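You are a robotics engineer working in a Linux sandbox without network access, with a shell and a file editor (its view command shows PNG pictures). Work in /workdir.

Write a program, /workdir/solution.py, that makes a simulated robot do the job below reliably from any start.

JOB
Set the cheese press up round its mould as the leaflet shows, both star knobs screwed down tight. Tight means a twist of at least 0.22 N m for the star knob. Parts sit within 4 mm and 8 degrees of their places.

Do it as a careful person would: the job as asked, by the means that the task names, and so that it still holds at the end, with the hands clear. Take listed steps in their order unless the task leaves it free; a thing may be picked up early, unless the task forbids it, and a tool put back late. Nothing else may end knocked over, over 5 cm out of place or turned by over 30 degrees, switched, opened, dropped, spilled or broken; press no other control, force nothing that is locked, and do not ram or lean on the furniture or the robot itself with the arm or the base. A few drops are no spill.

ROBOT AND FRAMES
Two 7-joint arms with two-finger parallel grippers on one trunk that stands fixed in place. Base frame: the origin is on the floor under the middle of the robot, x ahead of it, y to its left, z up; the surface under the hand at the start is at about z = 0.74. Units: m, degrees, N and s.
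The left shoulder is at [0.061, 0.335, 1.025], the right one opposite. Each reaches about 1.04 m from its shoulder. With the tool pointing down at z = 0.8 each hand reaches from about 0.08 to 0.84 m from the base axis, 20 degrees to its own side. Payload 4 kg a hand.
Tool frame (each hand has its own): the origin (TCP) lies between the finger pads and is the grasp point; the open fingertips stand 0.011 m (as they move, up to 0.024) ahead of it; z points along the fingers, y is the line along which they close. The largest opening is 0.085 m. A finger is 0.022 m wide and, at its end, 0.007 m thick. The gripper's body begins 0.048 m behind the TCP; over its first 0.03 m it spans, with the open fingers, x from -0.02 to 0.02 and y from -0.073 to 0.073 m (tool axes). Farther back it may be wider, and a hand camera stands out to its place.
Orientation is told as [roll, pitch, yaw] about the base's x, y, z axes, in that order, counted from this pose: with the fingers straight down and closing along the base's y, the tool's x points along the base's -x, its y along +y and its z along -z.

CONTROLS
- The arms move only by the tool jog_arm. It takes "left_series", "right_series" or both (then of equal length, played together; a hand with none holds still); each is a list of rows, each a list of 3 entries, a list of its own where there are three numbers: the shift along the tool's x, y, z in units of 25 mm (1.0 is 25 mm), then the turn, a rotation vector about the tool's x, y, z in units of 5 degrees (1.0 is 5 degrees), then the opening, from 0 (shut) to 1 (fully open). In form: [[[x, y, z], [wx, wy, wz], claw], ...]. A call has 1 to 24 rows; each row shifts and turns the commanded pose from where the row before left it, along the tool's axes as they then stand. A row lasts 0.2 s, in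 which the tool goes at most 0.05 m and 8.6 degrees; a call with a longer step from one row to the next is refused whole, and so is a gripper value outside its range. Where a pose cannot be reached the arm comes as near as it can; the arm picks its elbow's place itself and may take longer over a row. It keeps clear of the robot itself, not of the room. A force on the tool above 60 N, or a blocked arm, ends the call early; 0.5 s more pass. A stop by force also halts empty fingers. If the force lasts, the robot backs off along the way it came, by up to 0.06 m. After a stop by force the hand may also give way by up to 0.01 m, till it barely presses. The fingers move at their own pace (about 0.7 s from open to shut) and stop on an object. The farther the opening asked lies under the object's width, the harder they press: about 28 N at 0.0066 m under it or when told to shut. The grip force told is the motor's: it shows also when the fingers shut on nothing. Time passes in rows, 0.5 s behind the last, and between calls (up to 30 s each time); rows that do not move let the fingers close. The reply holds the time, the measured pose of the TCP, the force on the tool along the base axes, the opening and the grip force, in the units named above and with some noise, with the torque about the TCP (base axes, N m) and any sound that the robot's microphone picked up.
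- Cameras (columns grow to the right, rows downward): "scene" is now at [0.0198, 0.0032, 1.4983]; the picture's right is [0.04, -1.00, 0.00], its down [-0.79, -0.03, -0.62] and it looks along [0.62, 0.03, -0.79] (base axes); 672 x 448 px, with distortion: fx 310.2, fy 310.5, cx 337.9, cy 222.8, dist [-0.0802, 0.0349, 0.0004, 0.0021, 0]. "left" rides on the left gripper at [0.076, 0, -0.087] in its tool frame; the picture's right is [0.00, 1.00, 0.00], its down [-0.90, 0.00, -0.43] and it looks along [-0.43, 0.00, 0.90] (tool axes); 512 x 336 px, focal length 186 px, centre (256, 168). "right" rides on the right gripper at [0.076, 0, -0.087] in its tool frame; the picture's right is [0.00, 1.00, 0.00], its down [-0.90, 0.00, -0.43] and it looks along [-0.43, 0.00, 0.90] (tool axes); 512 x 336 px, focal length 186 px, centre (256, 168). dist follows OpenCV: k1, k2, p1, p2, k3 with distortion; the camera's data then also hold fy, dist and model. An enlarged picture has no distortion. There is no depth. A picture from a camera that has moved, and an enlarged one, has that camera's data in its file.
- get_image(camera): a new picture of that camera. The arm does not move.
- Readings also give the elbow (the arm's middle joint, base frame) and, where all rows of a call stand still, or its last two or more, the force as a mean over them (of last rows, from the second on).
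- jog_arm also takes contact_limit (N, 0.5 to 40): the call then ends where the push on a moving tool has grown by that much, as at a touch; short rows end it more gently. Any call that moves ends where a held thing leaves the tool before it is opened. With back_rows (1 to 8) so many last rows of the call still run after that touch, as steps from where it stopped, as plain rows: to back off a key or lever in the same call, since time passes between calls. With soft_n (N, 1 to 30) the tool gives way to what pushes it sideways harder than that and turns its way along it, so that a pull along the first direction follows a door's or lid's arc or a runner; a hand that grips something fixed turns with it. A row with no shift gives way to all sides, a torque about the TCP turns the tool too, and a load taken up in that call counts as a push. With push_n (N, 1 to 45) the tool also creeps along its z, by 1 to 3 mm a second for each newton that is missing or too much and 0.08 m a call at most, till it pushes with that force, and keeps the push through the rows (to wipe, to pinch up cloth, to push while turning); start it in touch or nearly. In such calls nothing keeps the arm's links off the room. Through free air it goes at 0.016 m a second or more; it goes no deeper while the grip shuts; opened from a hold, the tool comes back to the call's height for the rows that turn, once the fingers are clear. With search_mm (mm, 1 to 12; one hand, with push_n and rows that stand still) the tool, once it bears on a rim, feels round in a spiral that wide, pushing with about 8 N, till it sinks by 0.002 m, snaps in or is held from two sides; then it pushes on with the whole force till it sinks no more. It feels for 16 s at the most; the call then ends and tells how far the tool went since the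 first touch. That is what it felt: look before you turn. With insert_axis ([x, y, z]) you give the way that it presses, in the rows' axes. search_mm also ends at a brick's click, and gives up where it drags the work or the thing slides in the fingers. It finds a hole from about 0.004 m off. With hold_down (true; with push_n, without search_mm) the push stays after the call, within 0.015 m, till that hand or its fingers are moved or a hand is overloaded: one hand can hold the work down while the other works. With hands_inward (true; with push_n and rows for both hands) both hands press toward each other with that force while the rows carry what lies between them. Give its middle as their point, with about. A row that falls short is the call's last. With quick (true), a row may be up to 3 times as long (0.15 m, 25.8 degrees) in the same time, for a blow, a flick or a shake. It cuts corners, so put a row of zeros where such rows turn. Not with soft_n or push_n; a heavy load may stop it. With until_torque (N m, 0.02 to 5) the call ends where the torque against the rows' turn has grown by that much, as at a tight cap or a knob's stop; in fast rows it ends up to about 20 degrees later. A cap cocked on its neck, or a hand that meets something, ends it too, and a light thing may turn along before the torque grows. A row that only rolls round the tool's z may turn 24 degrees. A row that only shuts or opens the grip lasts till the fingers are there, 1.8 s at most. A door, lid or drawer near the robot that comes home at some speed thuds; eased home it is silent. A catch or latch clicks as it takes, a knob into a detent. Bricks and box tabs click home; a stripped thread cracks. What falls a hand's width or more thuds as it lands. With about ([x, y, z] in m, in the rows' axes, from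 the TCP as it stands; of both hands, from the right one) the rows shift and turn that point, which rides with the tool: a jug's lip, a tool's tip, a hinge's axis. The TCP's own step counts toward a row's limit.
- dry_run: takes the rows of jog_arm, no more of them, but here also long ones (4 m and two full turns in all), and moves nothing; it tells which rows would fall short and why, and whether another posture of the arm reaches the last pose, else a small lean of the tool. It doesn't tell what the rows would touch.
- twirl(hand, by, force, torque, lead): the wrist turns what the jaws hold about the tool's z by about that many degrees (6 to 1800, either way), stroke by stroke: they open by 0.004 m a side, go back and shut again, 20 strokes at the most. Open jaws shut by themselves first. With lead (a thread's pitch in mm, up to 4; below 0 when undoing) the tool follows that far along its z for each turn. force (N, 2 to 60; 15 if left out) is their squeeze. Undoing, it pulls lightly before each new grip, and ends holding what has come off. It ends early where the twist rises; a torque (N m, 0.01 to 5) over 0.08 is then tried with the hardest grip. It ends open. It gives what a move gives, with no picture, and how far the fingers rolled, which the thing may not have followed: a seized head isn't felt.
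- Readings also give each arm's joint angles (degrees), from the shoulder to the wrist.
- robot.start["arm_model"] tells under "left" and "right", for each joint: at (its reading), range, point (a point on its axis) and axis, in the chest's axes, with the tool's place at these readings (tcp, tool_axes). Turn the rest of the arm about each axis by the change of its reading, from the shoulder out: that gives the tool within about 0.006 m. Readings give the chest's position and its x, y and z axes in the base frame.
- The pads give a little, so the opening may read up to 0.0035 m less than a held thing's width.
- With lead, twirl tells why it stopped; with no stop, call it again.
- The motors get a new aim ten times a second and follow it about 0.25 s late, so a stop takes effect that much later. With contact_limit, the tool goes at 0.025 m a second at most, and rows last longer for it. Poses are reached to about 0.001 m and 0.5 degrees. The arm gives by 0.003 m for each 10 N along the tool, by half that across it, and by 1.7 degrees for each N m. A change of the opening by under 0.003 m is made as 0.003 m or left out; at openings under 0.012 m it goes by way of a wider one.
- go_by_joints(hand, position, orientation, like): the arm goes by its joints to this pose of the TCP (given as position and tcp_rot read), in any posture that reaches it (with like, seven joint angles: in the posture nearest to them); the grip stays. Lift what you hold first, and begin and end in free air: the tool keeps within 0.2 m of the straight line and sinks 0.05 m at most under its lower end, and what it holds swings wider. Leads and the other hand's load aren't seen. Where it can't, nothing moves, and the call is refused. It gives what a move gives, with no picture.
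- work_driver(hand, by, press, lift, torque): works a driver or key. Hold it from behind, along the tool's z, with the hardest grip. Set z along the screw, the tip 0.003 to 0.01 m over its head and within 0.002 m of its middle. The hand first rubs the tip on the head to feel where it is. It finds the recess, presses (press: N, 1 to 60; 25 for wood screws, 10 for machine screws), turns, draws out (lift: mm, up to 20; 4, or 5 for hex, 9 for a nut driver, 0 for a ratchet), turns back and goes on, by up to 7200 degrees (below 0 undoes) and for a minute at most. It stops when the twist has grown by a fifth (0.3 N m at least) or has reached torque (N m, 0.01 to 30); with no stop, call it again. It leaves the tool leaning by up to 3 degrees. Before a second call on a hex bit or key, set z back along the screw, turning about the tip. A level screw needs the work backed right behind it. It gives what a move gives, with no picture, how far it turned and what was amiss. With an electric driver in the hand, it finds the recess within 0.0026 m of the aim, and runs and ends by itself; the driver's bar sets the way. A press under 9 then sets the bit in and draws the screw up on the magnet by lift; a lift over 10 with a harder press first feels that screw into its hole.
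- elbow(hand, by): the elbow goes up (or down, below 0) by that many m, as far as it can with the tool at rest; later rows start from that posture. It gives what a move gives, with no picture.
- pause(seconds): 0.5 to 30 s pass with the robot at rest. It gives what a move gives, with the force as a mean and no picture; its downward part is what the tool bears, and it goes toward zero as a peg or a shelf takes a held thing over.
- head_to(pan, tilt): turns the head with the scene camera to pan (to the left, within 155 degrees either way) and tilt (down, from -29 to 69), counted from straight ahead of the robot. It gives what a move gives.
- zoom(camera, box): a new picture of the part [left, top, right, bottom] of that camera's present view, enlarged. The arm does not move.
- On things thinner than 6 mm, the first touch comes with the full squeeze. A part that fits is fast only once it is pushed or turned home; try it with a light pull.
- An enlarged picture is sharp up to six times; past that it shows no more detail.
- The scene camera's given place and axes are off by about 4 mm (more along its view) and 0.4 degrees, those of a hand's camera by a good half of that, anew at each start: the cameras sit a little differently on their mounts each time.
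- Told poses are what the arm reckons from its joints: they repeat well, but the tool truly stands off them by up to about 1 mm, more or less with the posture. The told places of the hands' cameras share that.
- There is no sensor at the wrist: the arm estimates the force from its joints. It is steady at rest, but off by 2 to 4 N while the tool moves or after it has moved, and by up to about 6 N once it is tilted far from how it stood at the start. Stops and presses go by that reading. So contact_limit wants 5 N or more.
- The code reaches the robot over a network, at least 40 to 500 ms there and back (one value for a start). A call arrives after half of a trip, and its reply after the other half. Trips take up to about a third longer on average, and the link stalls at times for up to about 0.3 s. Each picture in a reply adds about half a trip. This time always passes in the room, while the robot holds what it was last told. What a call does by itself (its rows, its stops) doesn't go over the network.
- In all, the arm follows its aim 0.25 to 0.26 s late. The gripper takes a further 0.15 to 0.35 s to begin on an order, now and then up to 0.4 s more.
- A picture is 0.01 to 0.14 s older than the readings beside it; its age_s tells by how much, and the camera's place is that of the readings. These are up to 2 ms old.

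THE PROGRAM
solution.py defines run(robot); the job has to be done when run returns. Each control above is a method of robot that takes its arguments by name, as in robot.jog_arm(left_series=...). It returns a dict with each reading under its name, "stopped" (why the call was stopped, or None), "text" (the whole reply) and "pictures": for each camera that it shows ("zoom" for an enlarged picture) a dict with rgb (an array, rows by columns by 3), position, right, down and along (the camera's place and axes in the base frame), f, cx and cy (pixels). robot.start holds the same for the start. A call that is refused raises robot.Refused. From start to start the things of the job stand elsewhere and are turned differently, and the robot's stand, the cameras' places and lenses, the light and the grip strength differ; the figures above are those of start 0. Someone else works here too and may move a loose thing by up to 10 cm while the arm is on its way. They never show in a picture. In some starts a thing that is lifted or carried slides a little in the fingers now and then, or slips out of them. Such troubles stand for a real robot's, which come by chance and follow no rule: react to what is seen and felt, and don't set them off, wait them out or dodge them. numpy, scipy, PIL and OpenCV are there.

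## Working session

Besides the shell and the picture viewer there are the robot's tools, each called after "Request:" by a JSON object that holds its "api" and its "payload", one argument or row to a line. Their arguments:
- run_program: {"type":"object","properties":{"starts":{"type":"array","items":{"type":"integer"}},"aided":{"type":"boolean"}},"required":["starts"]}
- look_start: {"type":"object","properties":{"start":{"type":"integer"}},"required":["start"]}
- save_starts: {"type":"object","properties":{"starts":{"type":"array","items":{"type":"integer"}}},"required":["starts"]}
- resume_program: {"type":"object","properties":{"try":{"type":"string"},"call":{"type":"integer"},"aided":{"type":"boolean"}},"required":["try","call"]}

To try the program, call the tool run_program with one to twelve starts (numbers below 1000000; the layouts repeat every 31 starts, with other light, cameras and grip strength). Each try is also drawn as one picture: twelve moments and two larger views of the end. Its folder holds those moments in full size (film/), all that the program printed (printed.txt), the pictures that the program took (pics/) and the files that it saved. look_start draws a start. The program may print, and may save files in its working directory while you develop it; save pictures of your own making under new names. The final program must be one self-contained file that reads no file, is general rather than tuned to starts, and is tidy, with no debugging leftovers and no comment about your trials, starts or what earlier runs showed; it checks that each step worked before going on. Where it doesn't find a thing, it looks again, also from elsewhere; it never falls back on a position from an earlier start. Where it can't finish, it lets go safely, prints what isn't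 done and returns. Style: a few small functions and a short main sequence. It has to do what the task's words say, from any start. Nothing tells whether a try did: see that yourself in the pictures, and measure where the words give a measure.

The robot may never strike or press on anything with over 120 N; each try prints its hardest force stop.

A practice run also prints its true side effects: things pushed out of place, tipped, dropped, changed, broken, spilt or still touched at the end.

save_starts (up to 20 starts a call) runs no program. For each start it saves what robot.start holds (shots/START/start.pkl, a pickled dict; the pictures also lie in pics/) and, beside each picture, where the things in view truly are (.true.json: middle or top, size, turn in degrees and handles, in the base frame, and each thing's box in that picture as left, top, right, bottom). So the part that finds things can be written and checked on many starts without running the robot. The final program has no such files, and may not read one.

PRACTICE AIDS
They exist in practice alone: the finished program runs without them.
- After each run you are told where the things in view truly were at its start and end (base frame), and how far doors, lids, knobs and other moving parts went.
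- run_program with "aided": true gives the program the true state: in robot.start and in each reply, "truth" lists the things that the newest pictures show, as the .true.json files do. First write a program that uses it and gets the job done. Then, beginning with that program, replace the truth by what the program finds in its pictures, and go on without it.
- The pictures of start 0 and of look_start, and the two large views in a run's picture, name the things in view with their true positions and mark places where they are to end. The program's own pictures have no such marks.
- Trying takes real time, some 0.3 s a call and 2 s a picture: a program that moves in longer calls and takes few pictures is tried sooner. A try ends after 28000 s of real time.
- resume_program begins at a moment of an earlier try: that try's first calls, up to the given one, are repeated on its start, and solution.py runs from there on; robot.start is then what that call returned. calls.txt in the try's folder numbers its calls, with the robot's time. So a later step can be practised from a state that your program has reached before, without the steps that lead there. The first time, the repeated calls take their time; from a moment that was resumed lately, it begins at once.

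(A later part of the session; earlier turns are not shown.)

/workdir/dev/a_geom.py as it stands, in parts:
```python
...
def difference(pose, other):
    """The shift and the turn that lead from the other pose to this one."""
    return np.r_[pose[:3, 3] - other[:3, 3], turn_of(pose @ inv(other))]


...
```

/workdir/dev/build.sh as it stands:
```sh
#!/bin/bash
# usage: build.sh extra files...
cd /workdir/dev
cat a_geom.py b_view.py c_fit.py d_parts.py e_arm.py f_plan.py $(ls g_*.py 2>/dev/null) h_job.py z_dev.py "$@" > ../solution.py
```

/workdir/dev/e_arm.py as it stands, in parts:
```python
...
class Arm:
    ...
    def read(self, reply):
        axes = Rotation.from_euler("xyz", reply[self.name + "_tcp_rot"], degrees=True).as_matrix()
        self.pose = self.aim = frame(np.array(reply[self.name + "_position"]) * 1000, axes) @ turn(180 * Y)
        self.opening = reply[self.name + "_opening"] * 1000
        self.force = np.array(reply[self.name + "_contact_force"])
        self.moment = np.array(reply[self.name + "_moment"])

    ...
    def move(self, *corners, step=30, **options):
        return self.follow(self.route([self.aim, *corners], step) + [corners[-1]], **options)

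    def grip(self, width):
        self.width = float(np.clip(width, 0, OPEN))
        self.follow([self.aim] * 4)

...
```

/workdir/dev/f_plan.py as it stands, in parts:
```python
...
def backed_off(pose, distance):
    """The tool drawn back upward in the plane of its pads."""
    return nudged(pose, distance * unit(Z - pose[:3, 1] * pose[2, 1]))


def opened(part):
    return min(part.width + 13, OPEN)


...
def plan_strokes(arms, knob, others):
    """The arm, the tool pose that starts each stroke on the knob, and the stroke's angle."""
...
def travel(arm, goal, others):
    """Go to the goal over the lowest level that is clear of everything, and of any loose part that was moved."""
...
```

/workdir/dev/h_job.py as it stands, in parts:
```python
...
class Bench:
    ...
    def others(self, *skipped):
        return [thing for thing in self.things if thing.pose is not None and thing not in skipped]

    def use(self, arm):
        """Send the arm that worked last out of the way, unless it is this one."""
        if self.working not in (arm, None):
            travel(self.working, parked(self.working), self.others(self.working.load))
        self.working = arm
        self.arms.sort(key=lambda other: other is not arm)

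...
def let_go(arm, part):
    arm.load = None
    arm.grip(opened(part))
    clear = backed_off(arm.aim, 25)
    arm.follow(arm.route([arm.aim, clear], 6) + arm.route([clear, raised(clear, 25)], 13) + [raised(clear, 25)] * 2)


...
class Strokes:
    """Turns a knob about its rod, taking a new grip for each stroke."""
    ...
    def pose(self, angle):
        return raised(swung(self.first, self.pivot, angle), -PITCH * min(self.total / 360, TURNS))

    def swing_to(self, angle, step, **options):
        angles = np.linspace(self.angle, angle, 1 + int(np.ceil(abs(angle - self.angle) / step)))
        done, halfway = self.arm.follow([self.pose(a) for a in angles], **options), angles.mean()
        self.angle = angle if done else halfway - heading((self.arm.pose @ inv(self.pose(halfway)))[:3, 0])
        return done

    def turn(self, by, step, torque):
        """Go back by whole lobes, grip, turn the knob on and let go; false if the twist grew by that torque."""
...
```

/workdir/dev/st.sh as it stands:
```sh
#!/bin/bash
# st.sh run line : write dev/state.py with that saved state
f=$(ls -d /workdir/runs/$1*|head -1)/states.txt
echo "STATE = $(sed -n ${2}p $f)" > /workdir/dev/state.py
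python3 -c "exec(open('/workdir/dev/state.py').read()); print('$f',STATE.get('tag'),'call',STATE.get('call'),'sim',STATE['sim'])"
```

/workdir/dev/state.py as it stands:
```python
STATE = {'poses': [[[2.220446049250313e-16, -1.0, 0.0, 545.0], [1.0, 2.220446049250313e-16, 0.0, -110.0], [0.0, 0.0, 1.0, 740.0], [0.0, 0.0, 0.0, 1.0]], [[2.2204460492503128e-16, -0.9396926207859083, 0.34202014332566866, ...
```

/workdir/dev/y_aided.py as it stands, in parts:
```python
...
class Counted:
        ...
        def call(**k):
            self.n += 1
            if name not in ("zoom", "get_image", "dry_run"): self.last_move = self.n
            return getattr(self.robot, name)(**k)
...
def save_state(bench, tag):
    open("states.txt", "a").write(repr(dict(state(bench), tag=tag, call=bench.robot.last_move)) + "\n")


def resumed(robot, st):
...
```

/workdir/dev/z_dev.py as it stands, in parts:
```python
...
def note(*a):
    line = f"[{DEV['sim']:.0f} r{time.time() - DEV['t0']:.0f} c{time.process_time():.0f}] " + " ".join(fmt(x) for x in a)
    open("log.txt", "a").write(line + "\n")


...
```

```bash
cd /workdir && for r in 018 019 020; do echo == $r; cat runs/$r*/log.txt | cut -c1-260 | tail -22; done
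```

```text
== 018
left_mean force: [0.74, 0.97, 0.84]
left_moment: [0.03, 0.25, 0.02]
left_opening: 0.0509
left_grasp_force: 0.0
left_joint angles: [32.3, 52.5, -3.4, 44.1, 2.4, 85.1, 2.3]
left_elbow: [0.3449, 0.157, 1.281]
right_position: [0.3001, -0.5995, 1.0498]
right_tcp_rot: [-0.1, 0.0, -90.1]
right_contact_force: [-3.4, 1.0, 0.7]
right_mean force: [-3.4, 0.89, 0.79]
right_moment: [-0.13, -0.43, 0.04]
right_opening: 0.0851
right_grasp_force: 0.0
right_joint angles: [-80.4, 10.9, -38.2, 96.3, 7.0, 75.3, 130.7]
right_elbow: [0.0661, -0.4051, 1.439]
chest position: [-0.0001, 0.0, 1.0248]
chest axes: [[1.0, 0.0, 0.0], [0.0, 1.0, 0.0], [0.0, 0.0, 1.0]]
head pan, tilt: [-5.9, 52.6]
fingers rolled: 694.0
strokes: 7
stopped: the twist at the wrist rose to the torque asked for
[252 r441 c7] [('cheese press base', [0.586, -0.105, 0.834], -93.0), ('star knob', [0.59, -0.023, 0.916], 177.0), ('star knob', [0.549, -0.48, 0.759], 46.0)]
== 019
[0 r48 c0] start [[  0.    -1.    -0.01 585.2 ]
 [ -1.    -0.     0.01 -27.6 ]
 [ -0.01   0.01  -1.   944.  ]
 [  0.     0.     0.     1.  ]] -89.90 -34.67
[72 r75 c0] 0 True 240.18 Mz 0.05 -0.06 0.01 F [-0.7 -0.4  0.1] [ 0.2  2.  -0.7] [ 0.5  1.3 -0.9] 32.70 []
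[85 r96 c0] 1 True 240.08 Mz 0.17 -0.11 0.11 F [ 0.   0.7 -0.2] [-0.8  3.  -1. ] [ 0.5  0.6 -1.1] 33.10 []
[100 r124 c0] 2 True 239.79 Mz -0.01 0.12 0.09 F [-2.2  1.6 -0.8] [ 0.2 -0.3 -0.6] [ 0.1  0.5 -2.2] 33.80 [([0.584, -0.109, 0.834], -91.0), ([0.585, -0.027, 0.92], 122.0)]
[113 r147 c0] 3 True 240.28 Mz 0.04 0.12 0.17 F [ 0.5  1.6 -0.6] [-0.4  1.   0.1] [ 0.5  0.3 -2.9] 32.30 []
[126 r168 c0] 4 True 240.18 Mz 0.07 0.02 0.19 F [-1.1 -0.2  0.7] [0.  1.6 0.7] [ 1.2  0.7 -4.2] 33.40 []
[139 r190 c0] 5 True 240.08 Mz 0.15 0.15 0.04 F [1.9 0.8 0.5] [-1.3  3.2  0. ] [ 1.1  0.4 -4.3] 33.80 [([0.584, -0.109, 0.834], -91.0), ([0.585, -0.027, 0.918], 124.0)]
[154 r217 c0] 6 True 239.88 Mz 0.03 0.10 0.19 F [ 0.6 -0.9  0.7] [-0.7  1.8 -0.1] [ 0.7 -0.3 -5.1] 32.30 []
[167 r239 c1] 7 True 239.98 Mz 0.07 0.08 0.03 F [-0.8  0.8  0.7] [-0.3  1.5 -0.8] [ 0.3 -0.1 -6.5] 33.40 []
[178 r260 c1]   STOP left jog_arm stopped in row 9 (left hand): the torque grew by the amount asked; the commanded pose is now th [584.1 -28.8 937.3] [0.2 0.5 0.9]
[180 r264 c1] 8 False 205.08 Mz 0.05 -0.31 0.00 F [1.3 1.1 0.3] [0.2 0.5 0.9] [-1.1 -1.2 -6.7] 32.30 [([0.572, -0.108, 0.834], -99.0), ([0.585, -0.027, 0.916], 173.0)]
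== 020
[178 r228 c1] pushed roll 77.90 M [-0.31  0.17 -0.02] F [-0.3  4.7 15.9] [586.9 -26.5 933.4] 33.80 [([0.585, -0.108, 0.834], -92.0), ([0.587, -0.026, 0.916], -163.0)]
[180 r234 c1]   STOP left jog_arm stopped in row 8 (left hand): the torque grew by the amount asked; the commanded pose is now th [587.  -28.6 916.3] [0.3 0.6 0.4]
[180 r234 c1]    TEXT ["left joints allow a turn about the tool's z of: [140.0, -230.0]", 'stopped in row 8 (left hand): the torque grew by the amount asked; the commanded pose is now the measured one']
[180 r235 c1] limit 0.3 roll 90.90 M [0.05 0.31 0.21] F [0.3 0.6 0.4] [587.  -28.6 916.3] 31.90 [([0.585, -0.108, 0.834], -92.0), ([0.587, -0.026, 0.916], -164.0)]
[187 r253 c1]   STOP left jog_arm stopped in row 20 (left hand): the torque grew by the amount asked; the commanded pose is now t [586.3 -28.4 889. ] [-2.6  1.9  1.3]
[187 r253 c1]    TEXT ["left joints allow a turn about the tool's z of: [110.0, -280.0]", 'stopped in row 20 (left hand): the torque grew by the amount asked; the commanded pose is now the measured one']
[187 r254 c1] limit 0.3 roll 128.80 M [-0.06  0.45  0.07] F [-2.6  1.9  1.3] [586.3 -28.4 889. ] 33.40 [([0.585, -0.108, 0.834], -92.0), ([0.587, -0.026, 0.916], 178.0)]
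[188 r257 c1]   STOP left jog_arm stopped in row 3 (left hand): the torque grew by the amount asked; the commanded pose is now th [587.4 -28.3 889. ] [0.  0.3 0.5]
[188 r257 c1]    TEXT ["left joints allow a turn about the tool's z of: [110.0, -280.0]", 'stopped in row 3 (left hand): the torque grew by the amount asked; the commanded pose is now the measured one']
[188 r257 c1] limit 0.3 roll 130.40 M [-0.03  0.11  0.12] F [0.  0.3 0.5] [587.4 -28.3 889. ] 33.40 [([0.586, -0.108, 0.834], -92.0), ([0.589, -0.026, 0.916], 178.0)]
[190 r261 c1]   STOP left jog_arm stopped in row 3 (left hand): the torque grew by the amount asked; the commanded pose is now th [587.3 -28.4 888.9] [-0.5  1.  -1.5]
[190 r261 c1]    TEXT ["left joints allow a turn about the tool's z of: [100.0, -290.0]", 'stopped in row 3 (left hand): the torque grew by the amount asked; the commanded pose is now the measured one']
[190 r262 c1] limit 0.5 roll 133.90 M [-0.14  0.24  0.25] F [-0.5  1.  -1.5] [587.3 -28.4 888.9] 33.80 [([0.585, -0.108, 0.834], -92.0), ([0.588, -0.026, 0.916], 178.0)]
[192 r268 c1]   STOP left jog_arm stopped in row 4 (left hand): the torque grew by the amount asked; the commanded pose is now th [589.1 -28.5 889.2] [-2.7  1.7 -0.5]
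[192 r268 c1]    TEXT ["left joints allow a turn about the tool's z of: [100.0, -290.0]", 'stopped in row 4 (left hand): the torque grew by the amount asked; the commanded pose is now the measured one']
[192 r269 c1] limit 0.5 roll 139.00 M [-0.19  0.17  0.12] F [-2.7  1.7 -0.5] [589.1 -28.5 889.2] 35.00 [([0.586, -0.108, 0.834], -93.0), ([0.59, -0.026, 0.916], 177.0)]
[194 r273 c1]   STOP left jog_arm stopped in row 4 (left hand): the torque grew by the amount asked; the commanded pose is now th [591.7 -28.5 889.1] [-4.   1.  -0.2]
[194 r273 c1]    TEXT ["left joints allow a turn about the tool's z of: [100.0, -300.0]", 'stopped in row 4 (left hand): the torque grew by the amount asked; the commanded pose is now the measured one']
[194 r274 c1] limit 1 roll 143.60 M [-0.18  0.11  0.04] F [-4.   1.  -0.2] [591.7 -28.5 889.1] 35.30 [([0.586, -0.108, 0.834], -94.0), ([0.593, -0.026, 0.916], 176.0)]
[200 r291 c1]    TEXT ["left joints allow a turn about the tool's z of: [50.0, -350.0]"]
[200 r292 c1] limit 1 roll -169.40 M [-0.28 -0.15  0.38] F [-4.   6.8 21.7] [595.9 -27.4 883.8] 40.70 [([0.586, -0.108, 0.834], -95.0), ([0.593, -0.026, 0.916], 175.0)]
[200 r292 c1] [{'name': 'star knob', 'centre': [0.593, -0.026, 0.916], 'size': [0.034, 0.032, 0.019], 'yaw': 175.0, 'tilt': 0, 'foot_top_z': [0.906, 0.925]}, {'name': 'star knob', 'centre': [0.549, -0.48, 0.759], 'size': [0.034, 0.032, 0.019], 'yaw': 46.0, 'ti
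```

```bash
cd /workdir && ls runs/019_start41/ runs/019_start41/film; python3 - <<'EOF'
import cv2
a=cv2.imread('/workdir/runs/019_start41/film.png'); print(a.shape)
b=cv2.imread('/workdir/runs/022_start41/film.png')
c=[cv2.resize(x[720:880,260:460],None,fx=3.5,fy=3.5,interpolation=cv2.INTER_CUBIC) for x in (a,b)]
cv2.imwrite('/tmp/m.png',cv2.hconcat(c))
EOF
```

```text
runs/019_start41/:
calls.txt
film
film.png
log.txt
pics
printed.txt
solution.py

runs/019_start41/film:
00_0s.png
01_23s.png
02_38s.png
03_59s.png
04_70s.png
05_83s.png
06_98s.png
07_111s.png
08_124s.png
09_147s.png
10_167s.png
11_184s.png
(1000, 1280, 3)
```

View /tmp/m.png

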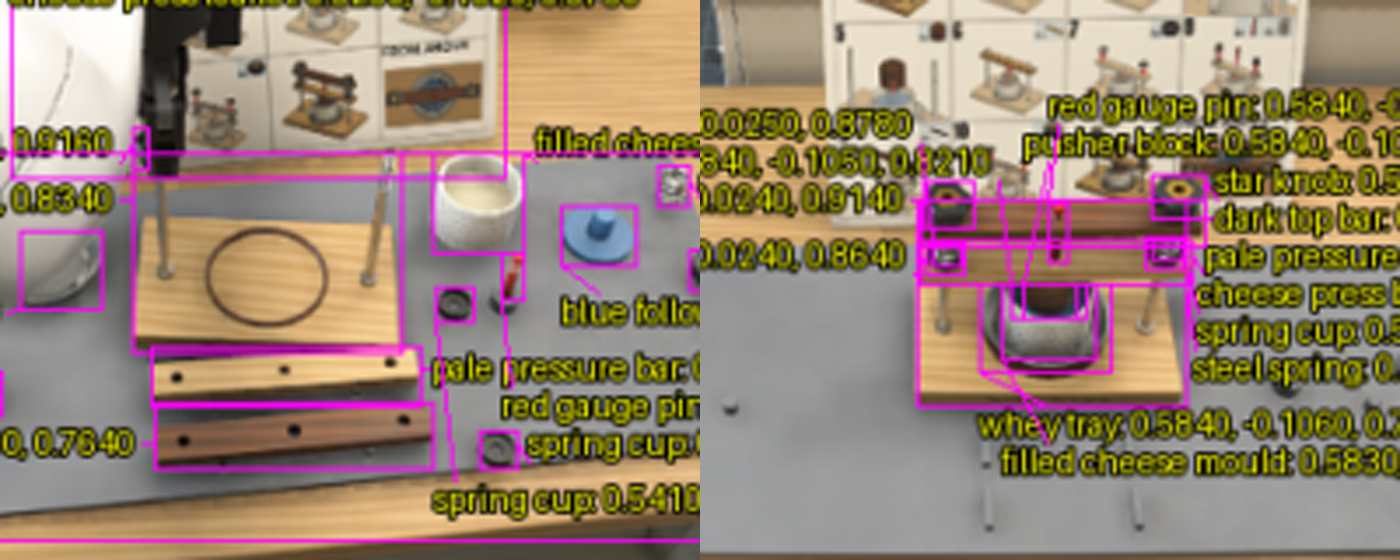

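```bash
cd /workdir/dev && ./st.sh 022 14 && cat > x2.py <<'EOF'


def stack_truth(bench, arm):
    T = bench.robot.get_image(camera="scene")["truth"]
    T = list(T) + [t for t in bench.robot.get_image(camera=arm.name)["truth"] if not any(u["name"] == t["name"] and np.allclose(u["centre"], t["centre"], atol=.005) for u in T)]
    T = sorted(T, key=lambda t: (t["name"], -t["centre"][1]))
    note("   T", " ".join(f"{t['name'].split()[-2][:4]}{t['name'].split()[-1][:3]}:{t['centre'][2]*1000:.0f}" + (f"/{t['yaw']:.0f}" if "knob" in t["name"] else f"/t{t.get('tilt')}" if "bar" in t["name"] else "") for t in T if any(k in t["name"] for k in ("knob", "bar", "spring", "follower"))),
         [(t["centre"][:2], t["yaw"]) for t in T if "base" in t["name"]])


def run(robot):
    bench = resumed(robot, STATE)
    stack_truth(bench, bench.working)
    S = []
    for step in bench.steps[-2:]:
        arm, first, arc = plan_strokes(bench.arms, step.part, bench.others(step.part))
        S.append(Strokes(arm, step.part, first, arc))

    def visit(s, goal, step, torque):
        arm = s.arm
        bench.use(arm)
        arm.width = opened(s.knob)
        s.angle -= 60 * ((s.angle + 10) // 60)
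        travel(arm, backed_off(s.pose(s.angle), 30), bench.others())
        arm.move(s.pose(s.angle), step=5, contact_limit=8)
        done = True
        while done and s.total < goal - 5:
            done = s.turn(goal - s.total, step, torque)
        let_go(arm, s.knob)
        stack_truth(bench, arm)
        save_state(bench, repr([(s.angle, s.total) for s in S]))
        return done

    for s in S:
        visit(s, 2040, 8, .45)
    stops = 0
    for goal in range(2220, 3800, 180):
        for s in S:
            stops += not visit(s, goal, 4, .3)
        if stops > 3:
            break
    bench.use(None)
EOF
sed -i 's/-PITCH \* min(self.total \/ 360, TURNS))$/-PITCH * self.total \/ 360)/' h_job.py && grep -n "PITCH" h_job.py && ./build.sh y_aided.py state.py x2.py
```

```text
/workdir/runs/022_start41/states.txt knob call 295 sim 726.7
37:                      *(Step(make_knob(), base, x, KNOB_SEAT + PITCH * TURNS, ROD_TOP) for x in rods)]
381:        return raised(swung(self.first, self.pivot, angle), -PITCH * self.total / 360)
435:    knob.pose = raised(swung(knob.pose, strokes.pivot, strokes.total), -PITCH * min(strokes.total / 360, TURNS))
```

Request:
{"api": "resume_program", "payload": {
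  "try": "022_start41",
  "call": 295,
  "aided": true
}}

```text
start 41: the program ran to its end; ended at 1258 s after 192 calls; force stops 0; side effects: none; picture: runs/023_start41/film.png
truly, at the start (base frame, m): cheese press base middle [0.585, -0.11, 0.834], turned -90.0 degrees; whey tray middle [0.62, 0.075, 0.76], turned -90.0 degrees; filled cheese mould middle [0.63, -0.295, 0.775], turned -90.0 degrees; blue follower disc middle [0.601, -0.399, 0.766], turned -26.0 degrees; pusher block middle [0.644, 0.269, 0.767], turned -75.0 degrees; pale pressure bar middle [0.483, -0.11, 0.765], turned -90.0 degrees; red gauge pin middle [0.54, -0.3, 0.782], turned -90.0 degrees; spring cup middle [0.541, -0.259, 0.755], turned 173.0 degrees; steel spring middle [0.489, 0.12, 0.765], turned 50.0 degrees; spring cup middle [0.407, -0.26, 0.755], turned 15.0 degrees; steel spring middle [0.64, -0.478, 0.765], turned 56.0 degrees; dark top bar middle [0.43, -0.11, 0.764], turned -90.0 degrees; star knob middle [0.423, 0.129, 0.759], turned -174.0 degrees; star knob middle [0.549, -0.48, 0.759], turned 46.0 degrees; grey parts board middle [0.545, -0.11, 0.752], turned -90.0 degrees
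truly, at the end (base frame, m): cheese press base middle [0.587, -0.108, 0.834], turned -91.0 degrees; whey tray middle [0.587, -0.108, 0.781], turned -132.0 degrees; filled cheese mould middle [0.587, -0.107, 0.799], turned -43.0 degrees; blue follower disc middle [0.587, -0.107, 0.82], turned 80.0 degrees; pusher block middle [0.588, -0.107, 0.829], turned -77.0 degrees; pale pressure bar middle [0.587, -0.109, 0.853], turned -91.0 degrees; red gauge pin middle [0.588, -0.109, 0.882], turned 93.0 degrees; spring cup middle [0.588, -0.027, 0.866], turned -170.0 degrees; steel spring middle [0.589, -0.028, 0.88], turned -103.0 degrees; spring cup middle [0.586, -0.19, 0.864], turned 113.0 degrees; steel spring middle [0.586, -0.19, 0.878], turned 119.0 degrees; dark top bar middle [0.587, -0.109, 0.9], turned -91.0 degrees; star knob middle [0.588, -0.026, 0.917], turned 76.0 degrees; star knob middle [0.586, -0.19, 0.915], turned -113.0 degrees
```

```bash
cd /workdir && cat runs/023_start41/log.txt | cut -c1-250; cat runs/023_start41/states.txt | grep -o "'tag'.*"
```

```text
[0 r953 c1]    T folldis:821 topbar:901/t0 presbar:854/t0 spricup:866 spricup:866 starkno:923/-179 starkno:923/122 steespr:880 steespr:880 [([0.585, -0.11], -90.0)]
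[0 r953 c1] strokes 2.88 left 0.00 90.65 240
[0 r953 c1] strokes 3.68 right 0.00 151.59 240
[752 r1024 c2]   turned True 240 240 [-0.13  0.24  0.86] [-3.6  0.1  0.2] [-0.36  0.06 -0.03] 33.80
[771 r1090 c2]   turned True 240 480 [-0.13  0.24  0.6 ] [-1.6  0.8 -0.9] [-0.27  0.25  0.07] 32.70
[795 r1179 c2]   turned True 240 720 [0.57 0.24 0.33] [-0.3  1.7 -3.2] [-0.1   0.15  0.06] 33.10
[815 r1242 c2]   turned True 240 960 [1.47 1.14 0.36] [ 1.4  3.3 -1.2] [-0.1   0.32  0.07] 33.80
[834 r1321 c2]   turned True 240 1200 [0.27 0.94 0.2 ] [-0.5  3.1 -0.6] [-0.21 -0.19  0.22] 32.30
[852 r1423 c2]   turned True 240 1440 [ 1.27  1.34 -0.17] [ 0.8  4.5 -0.2] [-0.43  0.23  0.11] 33.40
[872 r1533 c2]   turned True 240 1680 [1.07 1.74 0.16] [1.9 4.4 1.1] [-0.22 -0.05  0.14] 33.80
[887 r1590 c2]   STOP left jog_arm stopped in row 12 (left hand): the torque grew by the amount asked; the commanded pose is now t [586.2 -27.1 937.4] [ 0.6  0.2 -0.5]
[887 r1590 c2]   turned False 77.25 1757.25 [0.17 0.84 0.03] [ 0.6  0.2 -0.5] [-0.14  0.19  0.11] 32.30
[893 r1601 c2]    T folldis:821 topbar:901/t0 presbar:854/t0 spricup:866 spricup:866 starkno:917/-132 starkno:923/121 steespr:880 steespr:880 [([0.587, -0.108], -91.0)]
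[919 r1701 c2]   turned True 240 240 [0.21 0.09 1.66] [-2.8  0.9  2.4] [-0.05 -0.55  0.13] 32.70
[937 r1795 c2]   turned True 240 480 [-0.19  0.89  1.3 ] [-2.3  4.   1.1] [-0.1  -0.41  0.13] 33.80
[959 r1917 c3]   turned True 240 720 [0.11 1.29 0.83] [-3.4  2.   1.3] [ 0.03 -0.44  0.14] 33.10
[978 r2002 c3]   turned True 240 960 [0.11 0.99 0.16] [-3.9  2.7  0.2] [ 0.11 -0.46  0.08] 32.70
[996 r2090 c3]   turned True 240 1200 [0.11 0.89 1.  ] [-3.5  2.9  0.9] [-0.03 -0.36  0.16] 33.80
[1015 r2175 c3]   turned True 240 1440 [0.11 0.89 1.03] [-2.9  2.4 -0.9] [ 0.01 -0.41 -0.02] 33.40
[1033 r2260 c3]   turned True 240 1680 [0.31 0.89 0.36] [-3.3  2.8  0.3] [ 0.02 -0.44  0.22] 32.70
[1052 r2347 c3]   turned True 240 1920 [0.11 0.39 0.5 ] [-1.3  2.1  0.2] [ 0.29 -0.19  0.12] 33.80
[1066 r2397 c3]   turned True 120 2040 [-0.09 -0.01  0.41] [-2.6 -0.8  0.5] [ 0.15 -0.37  0.08] 33.40
[1072 r2406 c3]    T folldis:821 topbar:901/t0 presbar:854/t0 spricup:867 spricup:865 starkno:917/-133 starkno:916/-123 steespr:881 steespr:879 [([0.588, -0.109], -92.0)]
[1092 r2428 c3]   STOP left jog_arm stopped in row 5 (left hand): the torque grew by the amount asked; the commanded pose is now th [587.7 -28.5 938.1] [ 1.9  0.2 -0.2]
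[1092 r2428 c3]   turned False 12.00 1769.25 [ 1.67 -0.56  0.77] [ 1.9  0.2 -0.2] [-0.06  0.2   0.07] 33.40
[1097 r2434 c3]    T folldis:821 topbar:901/t0 presbar:854/t0 spricup:866 spricup:865 starkno:917/-145 starkno:916/-122 steespr:880 steespr:879 [([0.587, -0.109], -91.0)]
[1126 r2498 c3]   turned True 180 2220 [-0.09  0.49  1.04] [ 2.4 -0.7  0.6] [ 0.06 -0.05  0.25] 33.80
[1131 r2505 c4]    T folldis:821 topbar:901/t1 presbar:854/t1 spricup:866 spricup:865 starkno:917/-145 starkno:915/57 steespr:880 steespr:879 [([0.587, -0.109], -91.0)]
[1158 r2555 c4]   STOP left jog_arm stopped in row 8 (left hand): the torque grew by the amount asked; the commanded pose is now th [585.9 -24.5 938.4] [-0.7  2.3 -0.3]
[1158 r2555 c4]   turned False 116.20 1885.45 [-0.13  3.44  1.48] [-0.7  2.3 -0.3] [-0.2   0.03  0.08] 33.40
[1164 r2562 c4]    T folldis:821 topbar:900/t0 presbar:854/t0 spricup:866 spricup:865 starkno:917/98 starkno:915/58 steespr:880 steespr:879 [([0.586, -0.108], -91.0)]
[1193 r2625 c4]   turned True 180 2400 [0.01 0.99 1.66] [-1.7  1.   3.5] [ 0.15 -0.28  0.29] 33.80
[1198 r2632 c4]    T folldis:820 topbar:900/t1 presbar:853/t1 spricup:866 spricup:864 starkno:917/98 starkno:915/-114 steespr:880 steespr:878 [([0.587, -0.108], -91.0)]
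[1222 r2670 c4]   STOP left jog_arm stopped in row 8 (left hand): the torque grew by the amount asked; the commanded pose is now th [585.4 -28.4 935.9] [-1.7  1.1 -0.2]
[1222 r2670 c4]   turned False 23.10 1908.55 [-0.63 -0.46 -0.94] [-1.7  1.1 -0.2] [-0.29 -0.25  0.01] 32.30
[1227 r2677 c4]    T folldis:820 topbar:900/t1 presbar:853/t1 spricup:866 spricup:864 starkno:917/76 starkno:915/-114 steespr:880 steespr:878 [([0.587, -0.108], -91.0)]
[1247 r2702 c5]   STOP right jog_arm stopped in row 7 (right hand): the torque grew by the amount asked; the commanded pose is now t [ 586.  -191.6  935.7] [-1.8  0.1  1.1]
[1247 r2702 c5]   turned False 14.39 2414.39 [0.11 0.69 0.61] [-1.8  0.1  1.1] [ 0.23 -0.39  0.04] 32.30
[1252 r2709 c5]    T folldis:820 topbar:900/t1 presbar:853/t1 spricup:866 spricup:864 starkno:917/76 starkno:915/-113 steespr:880 steespr:878 [([0.587, -0.108], -91.0)]
'tag': '[(np.float64(77.2476466728037), np.float64(1757.2476466728037)), (0, 0)]', 'call': 349}
'tag': '[(np.float64(77.2476466728037), np.float64(1757.2476466728037)), (120, 2040)]', 'call': 409}
'tag': '[(np.float64(29.24772917616386), np.float64(1769.2477291761638)), (120, 2040)]', 'call': 421}
'tag': '[(np.float64(29.24772917616386), np.float64(1769.2477291761638)), (180, 2220)]', 'call': 434}
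'tag': '[(np.float64(145.44772747758066), np.float64(1885.4477274775807)), (180, 2220)]', 'call': 447}
'tag': '[(np.float64(145.44772747758066), np.float64(1885.4477274775807)), (180, 2400)]', 'call': 460}
'tag': '[(np.float64(48.548076112484154), np.float64(1908.548076112484)), (180, 2400)]', 'call': 472}
'tag': '[(np.float64(48.548076112484154), np.float64(1908.548076112484)), (np.float64(14.387427945115306), np.float64(2414.387427945115))]', 'call': 484}
```

```bash
cd /workdir/dev && ./st.sh 023 2 && python3 - <<'EOF'
s=open('x2.py').read()
i=s.index('def run(robot)')
open('xk.py','w').write(s[:i]+'''
def knob_truth(bench, s):
    T = bench.robot.get_image(camera=s.arm.name)["truth"]
    k = [t["yaw"] for t in T if "knob" in t["name"] and abs(t["centre"][1] * 1000 - s.pivot[1]) < 30]
    return k, [(t["centre"][:2], t["yaw"]) for t in T if "base" in t["name"]]


def setup(robot, marks):
    bench = resumed(robot, STATE)
    S = []
    for step, (a, total), name, tw in zip(bench.steps[-2:], marks, ("left", "right"), (90.65, 151.59)):
        arm = next(arm for arm in bench.arms if arm.name == name)
        arm, first, arc = plan_strokes([arm], step.part, bench.others(step.part))
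        s = Strokes(arm, step.part, first, arc)
        s.angle, s.total = a, total
        S.append(s)
    return bench, S


def arrive(bench, s):
    arm = s.arm
    bench.use(arm)
    arm.width = opened(s.knob)
    s.angle -= 60 * ((s.angle + 10) // 60)
    travel(arm, backed_off(s.pose(s.angle), 30), bench.others())
    arm.move(s.pose(s.angle), step=5, contact_limit=8)


def readings(arm, n):
    out = [arm.moment[2]]
    aim = arm.aim
    for _ in range(n):
        arm.call("pause", seconds=.5)
        out.append(arm.moment[2])
    arm.aim = aim
    return np.array(out)
''')
open('x2.py','w').write('''

def run(robot):
    bench, S = setup(robot, [(77.25, 1757.25), (120, 2040)])
    s = S[0]
    arrive(bench, s)
    while s.total < 2035:
        s.turn(2040 - s.total, 8, 1.5)
    let_go(s.arm, s.knob)
    stack_truth(bench, s.arm)
    save_state(bench, repr([(s.angle, s.total) for s in S]))
    for lap, s in product(range(4), S):
        arm = s.arm
        arrive(bench, s)
        note("open", arm.name, readings(arm, 3), knob_truth(bench, s))
        arm.grip(s.knob.width - 8)
        note("shut", readings(arm, 3), arm.opening, knob_truth(bench, s))
        for bit in range(8):
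            s.swing_to(s.angle + 15, 3)
            s.total += 15
            m = readings(arm, 3)
            t = knob_truth(bench, s)
            note(arm.name, s.total, m, m.mean(), arm.opening, arm.force, difference(arm.pose, s.pose(s.angle)), t)
            if t[1] and abs(t[1][0][1] + 91) > 6 + 3 * lap: break
        arm.grip(opened(s.knob))
        note("released", readings(arm, 3), knob_truth(bench, s))
        let_go(arm, s.knob)
        stack_truth(bench, arm)
        save_state(bench, repr([(s.angle, s.total) for s in S]))
        if t[1] and abs(t[1][0][1] + 91) > 14: break
    bench.use(None)
''')
EOF
./build.sh y_aided.py state.py xk.py x2.py; cd ..; python3 -c "import solution"
```

```text
/workdir/runs/023_start41/states.txt [(np.float64(77.2476466728037), np.float64(1757.2476466728037)), (120, 2040)] call 409 sim 1072.0
```

Request:
{"api": "resume_program", "payload": {
  "try": "023_start41",
  "call": 409,
  "aided": true
}}

```text
start 41: the program ran to its end; ended at 1706 s after 513 calls; force stops 0; side effects: none; picture: runs/024_start41/film.png
truly, at the start (base frame, m): cheese press base middle [0.585, -0.11, 0.834], turned -90.0 degrees; whey tray middle [0.62, 0.075, 0.76], turned -90.0 degrees; filled cheese mould middle [0.63, -0.295, 0.775], turned -90.0 degrees; blue follower disc middle [0.601, -0.399, 0.766], turned -26.0 degrees; pusher block middle [0.644, 0.269, 0.767], turned -75.0 degrees; pale pressure bar middle [0.483, -0.11, 0.765], turned -90.0 degrees; red gauge pin middle [0.54, -0.3, 0.782], turned -90.0 degrees; spring cup middle [0.541, -0.259, 0.755], turned 173.0 degrees; steel spring middle [0.489, 0.12, 0.765], turned 50.0 degrees; spring cup middle [0.407, -0.26, 0.755], turned 15.0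 degrees; steel spring middle [0.64, -0.478, 0.765], turned 56.0 degrees; dark top bar middle [0.43, -0.11, 0.764], turned -90.0 degrees; star knob middle [0.423, 0.129, 0.759], turned -174.0 degrees; star knob middle [0.549, -0.48, 0.759], turned 46.0 degrees; grey parts board middle [0.545, -0.11, 0.752], turned -90.0 degrees
truly, at the end (base frame, m): cheese press base middle [0.614, -0.104, 0.834], turned -102.0 degrees; whey tray middle [0.614, -0.103, 0.781], turned -143.0 degrees; filled cheese mould middle [0.614, -0.103, 0.799], turned -53.0 degrees; blue follower disc middle [0.614, -0.102, 0.82], turned 69.0 degrees; pusher block middle [0.615, -0.102, 0.829], turned -88.0 degrees; pale pressure bar middle [0.614, -0.104, 0.853], turned -101.0 degrees; red gauge pin middle [0.614, -0.104, 0.881], turned 83.0 degrees; spring cup middle [0.63, -0.023, 0.865], turned 180.0 degrees; steel spring middle [0.63, -0.024, 0.879], turned -114.0 degrees; spring cup middle [0.598, -0.184, 0.865], turned 102.0 degrees; steel spring middle [0.598, -0.183, 0.879], turned 108.0 degrees; dark top bar middle [0.614, -0.104, 0.9], turned -101.0 degrees; star knob middle [0.63, -0.023, 0.915], turned 59.0 degrees; star knob middle [0.597, -0.184, 0.915], turned 27.0 degrees
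```

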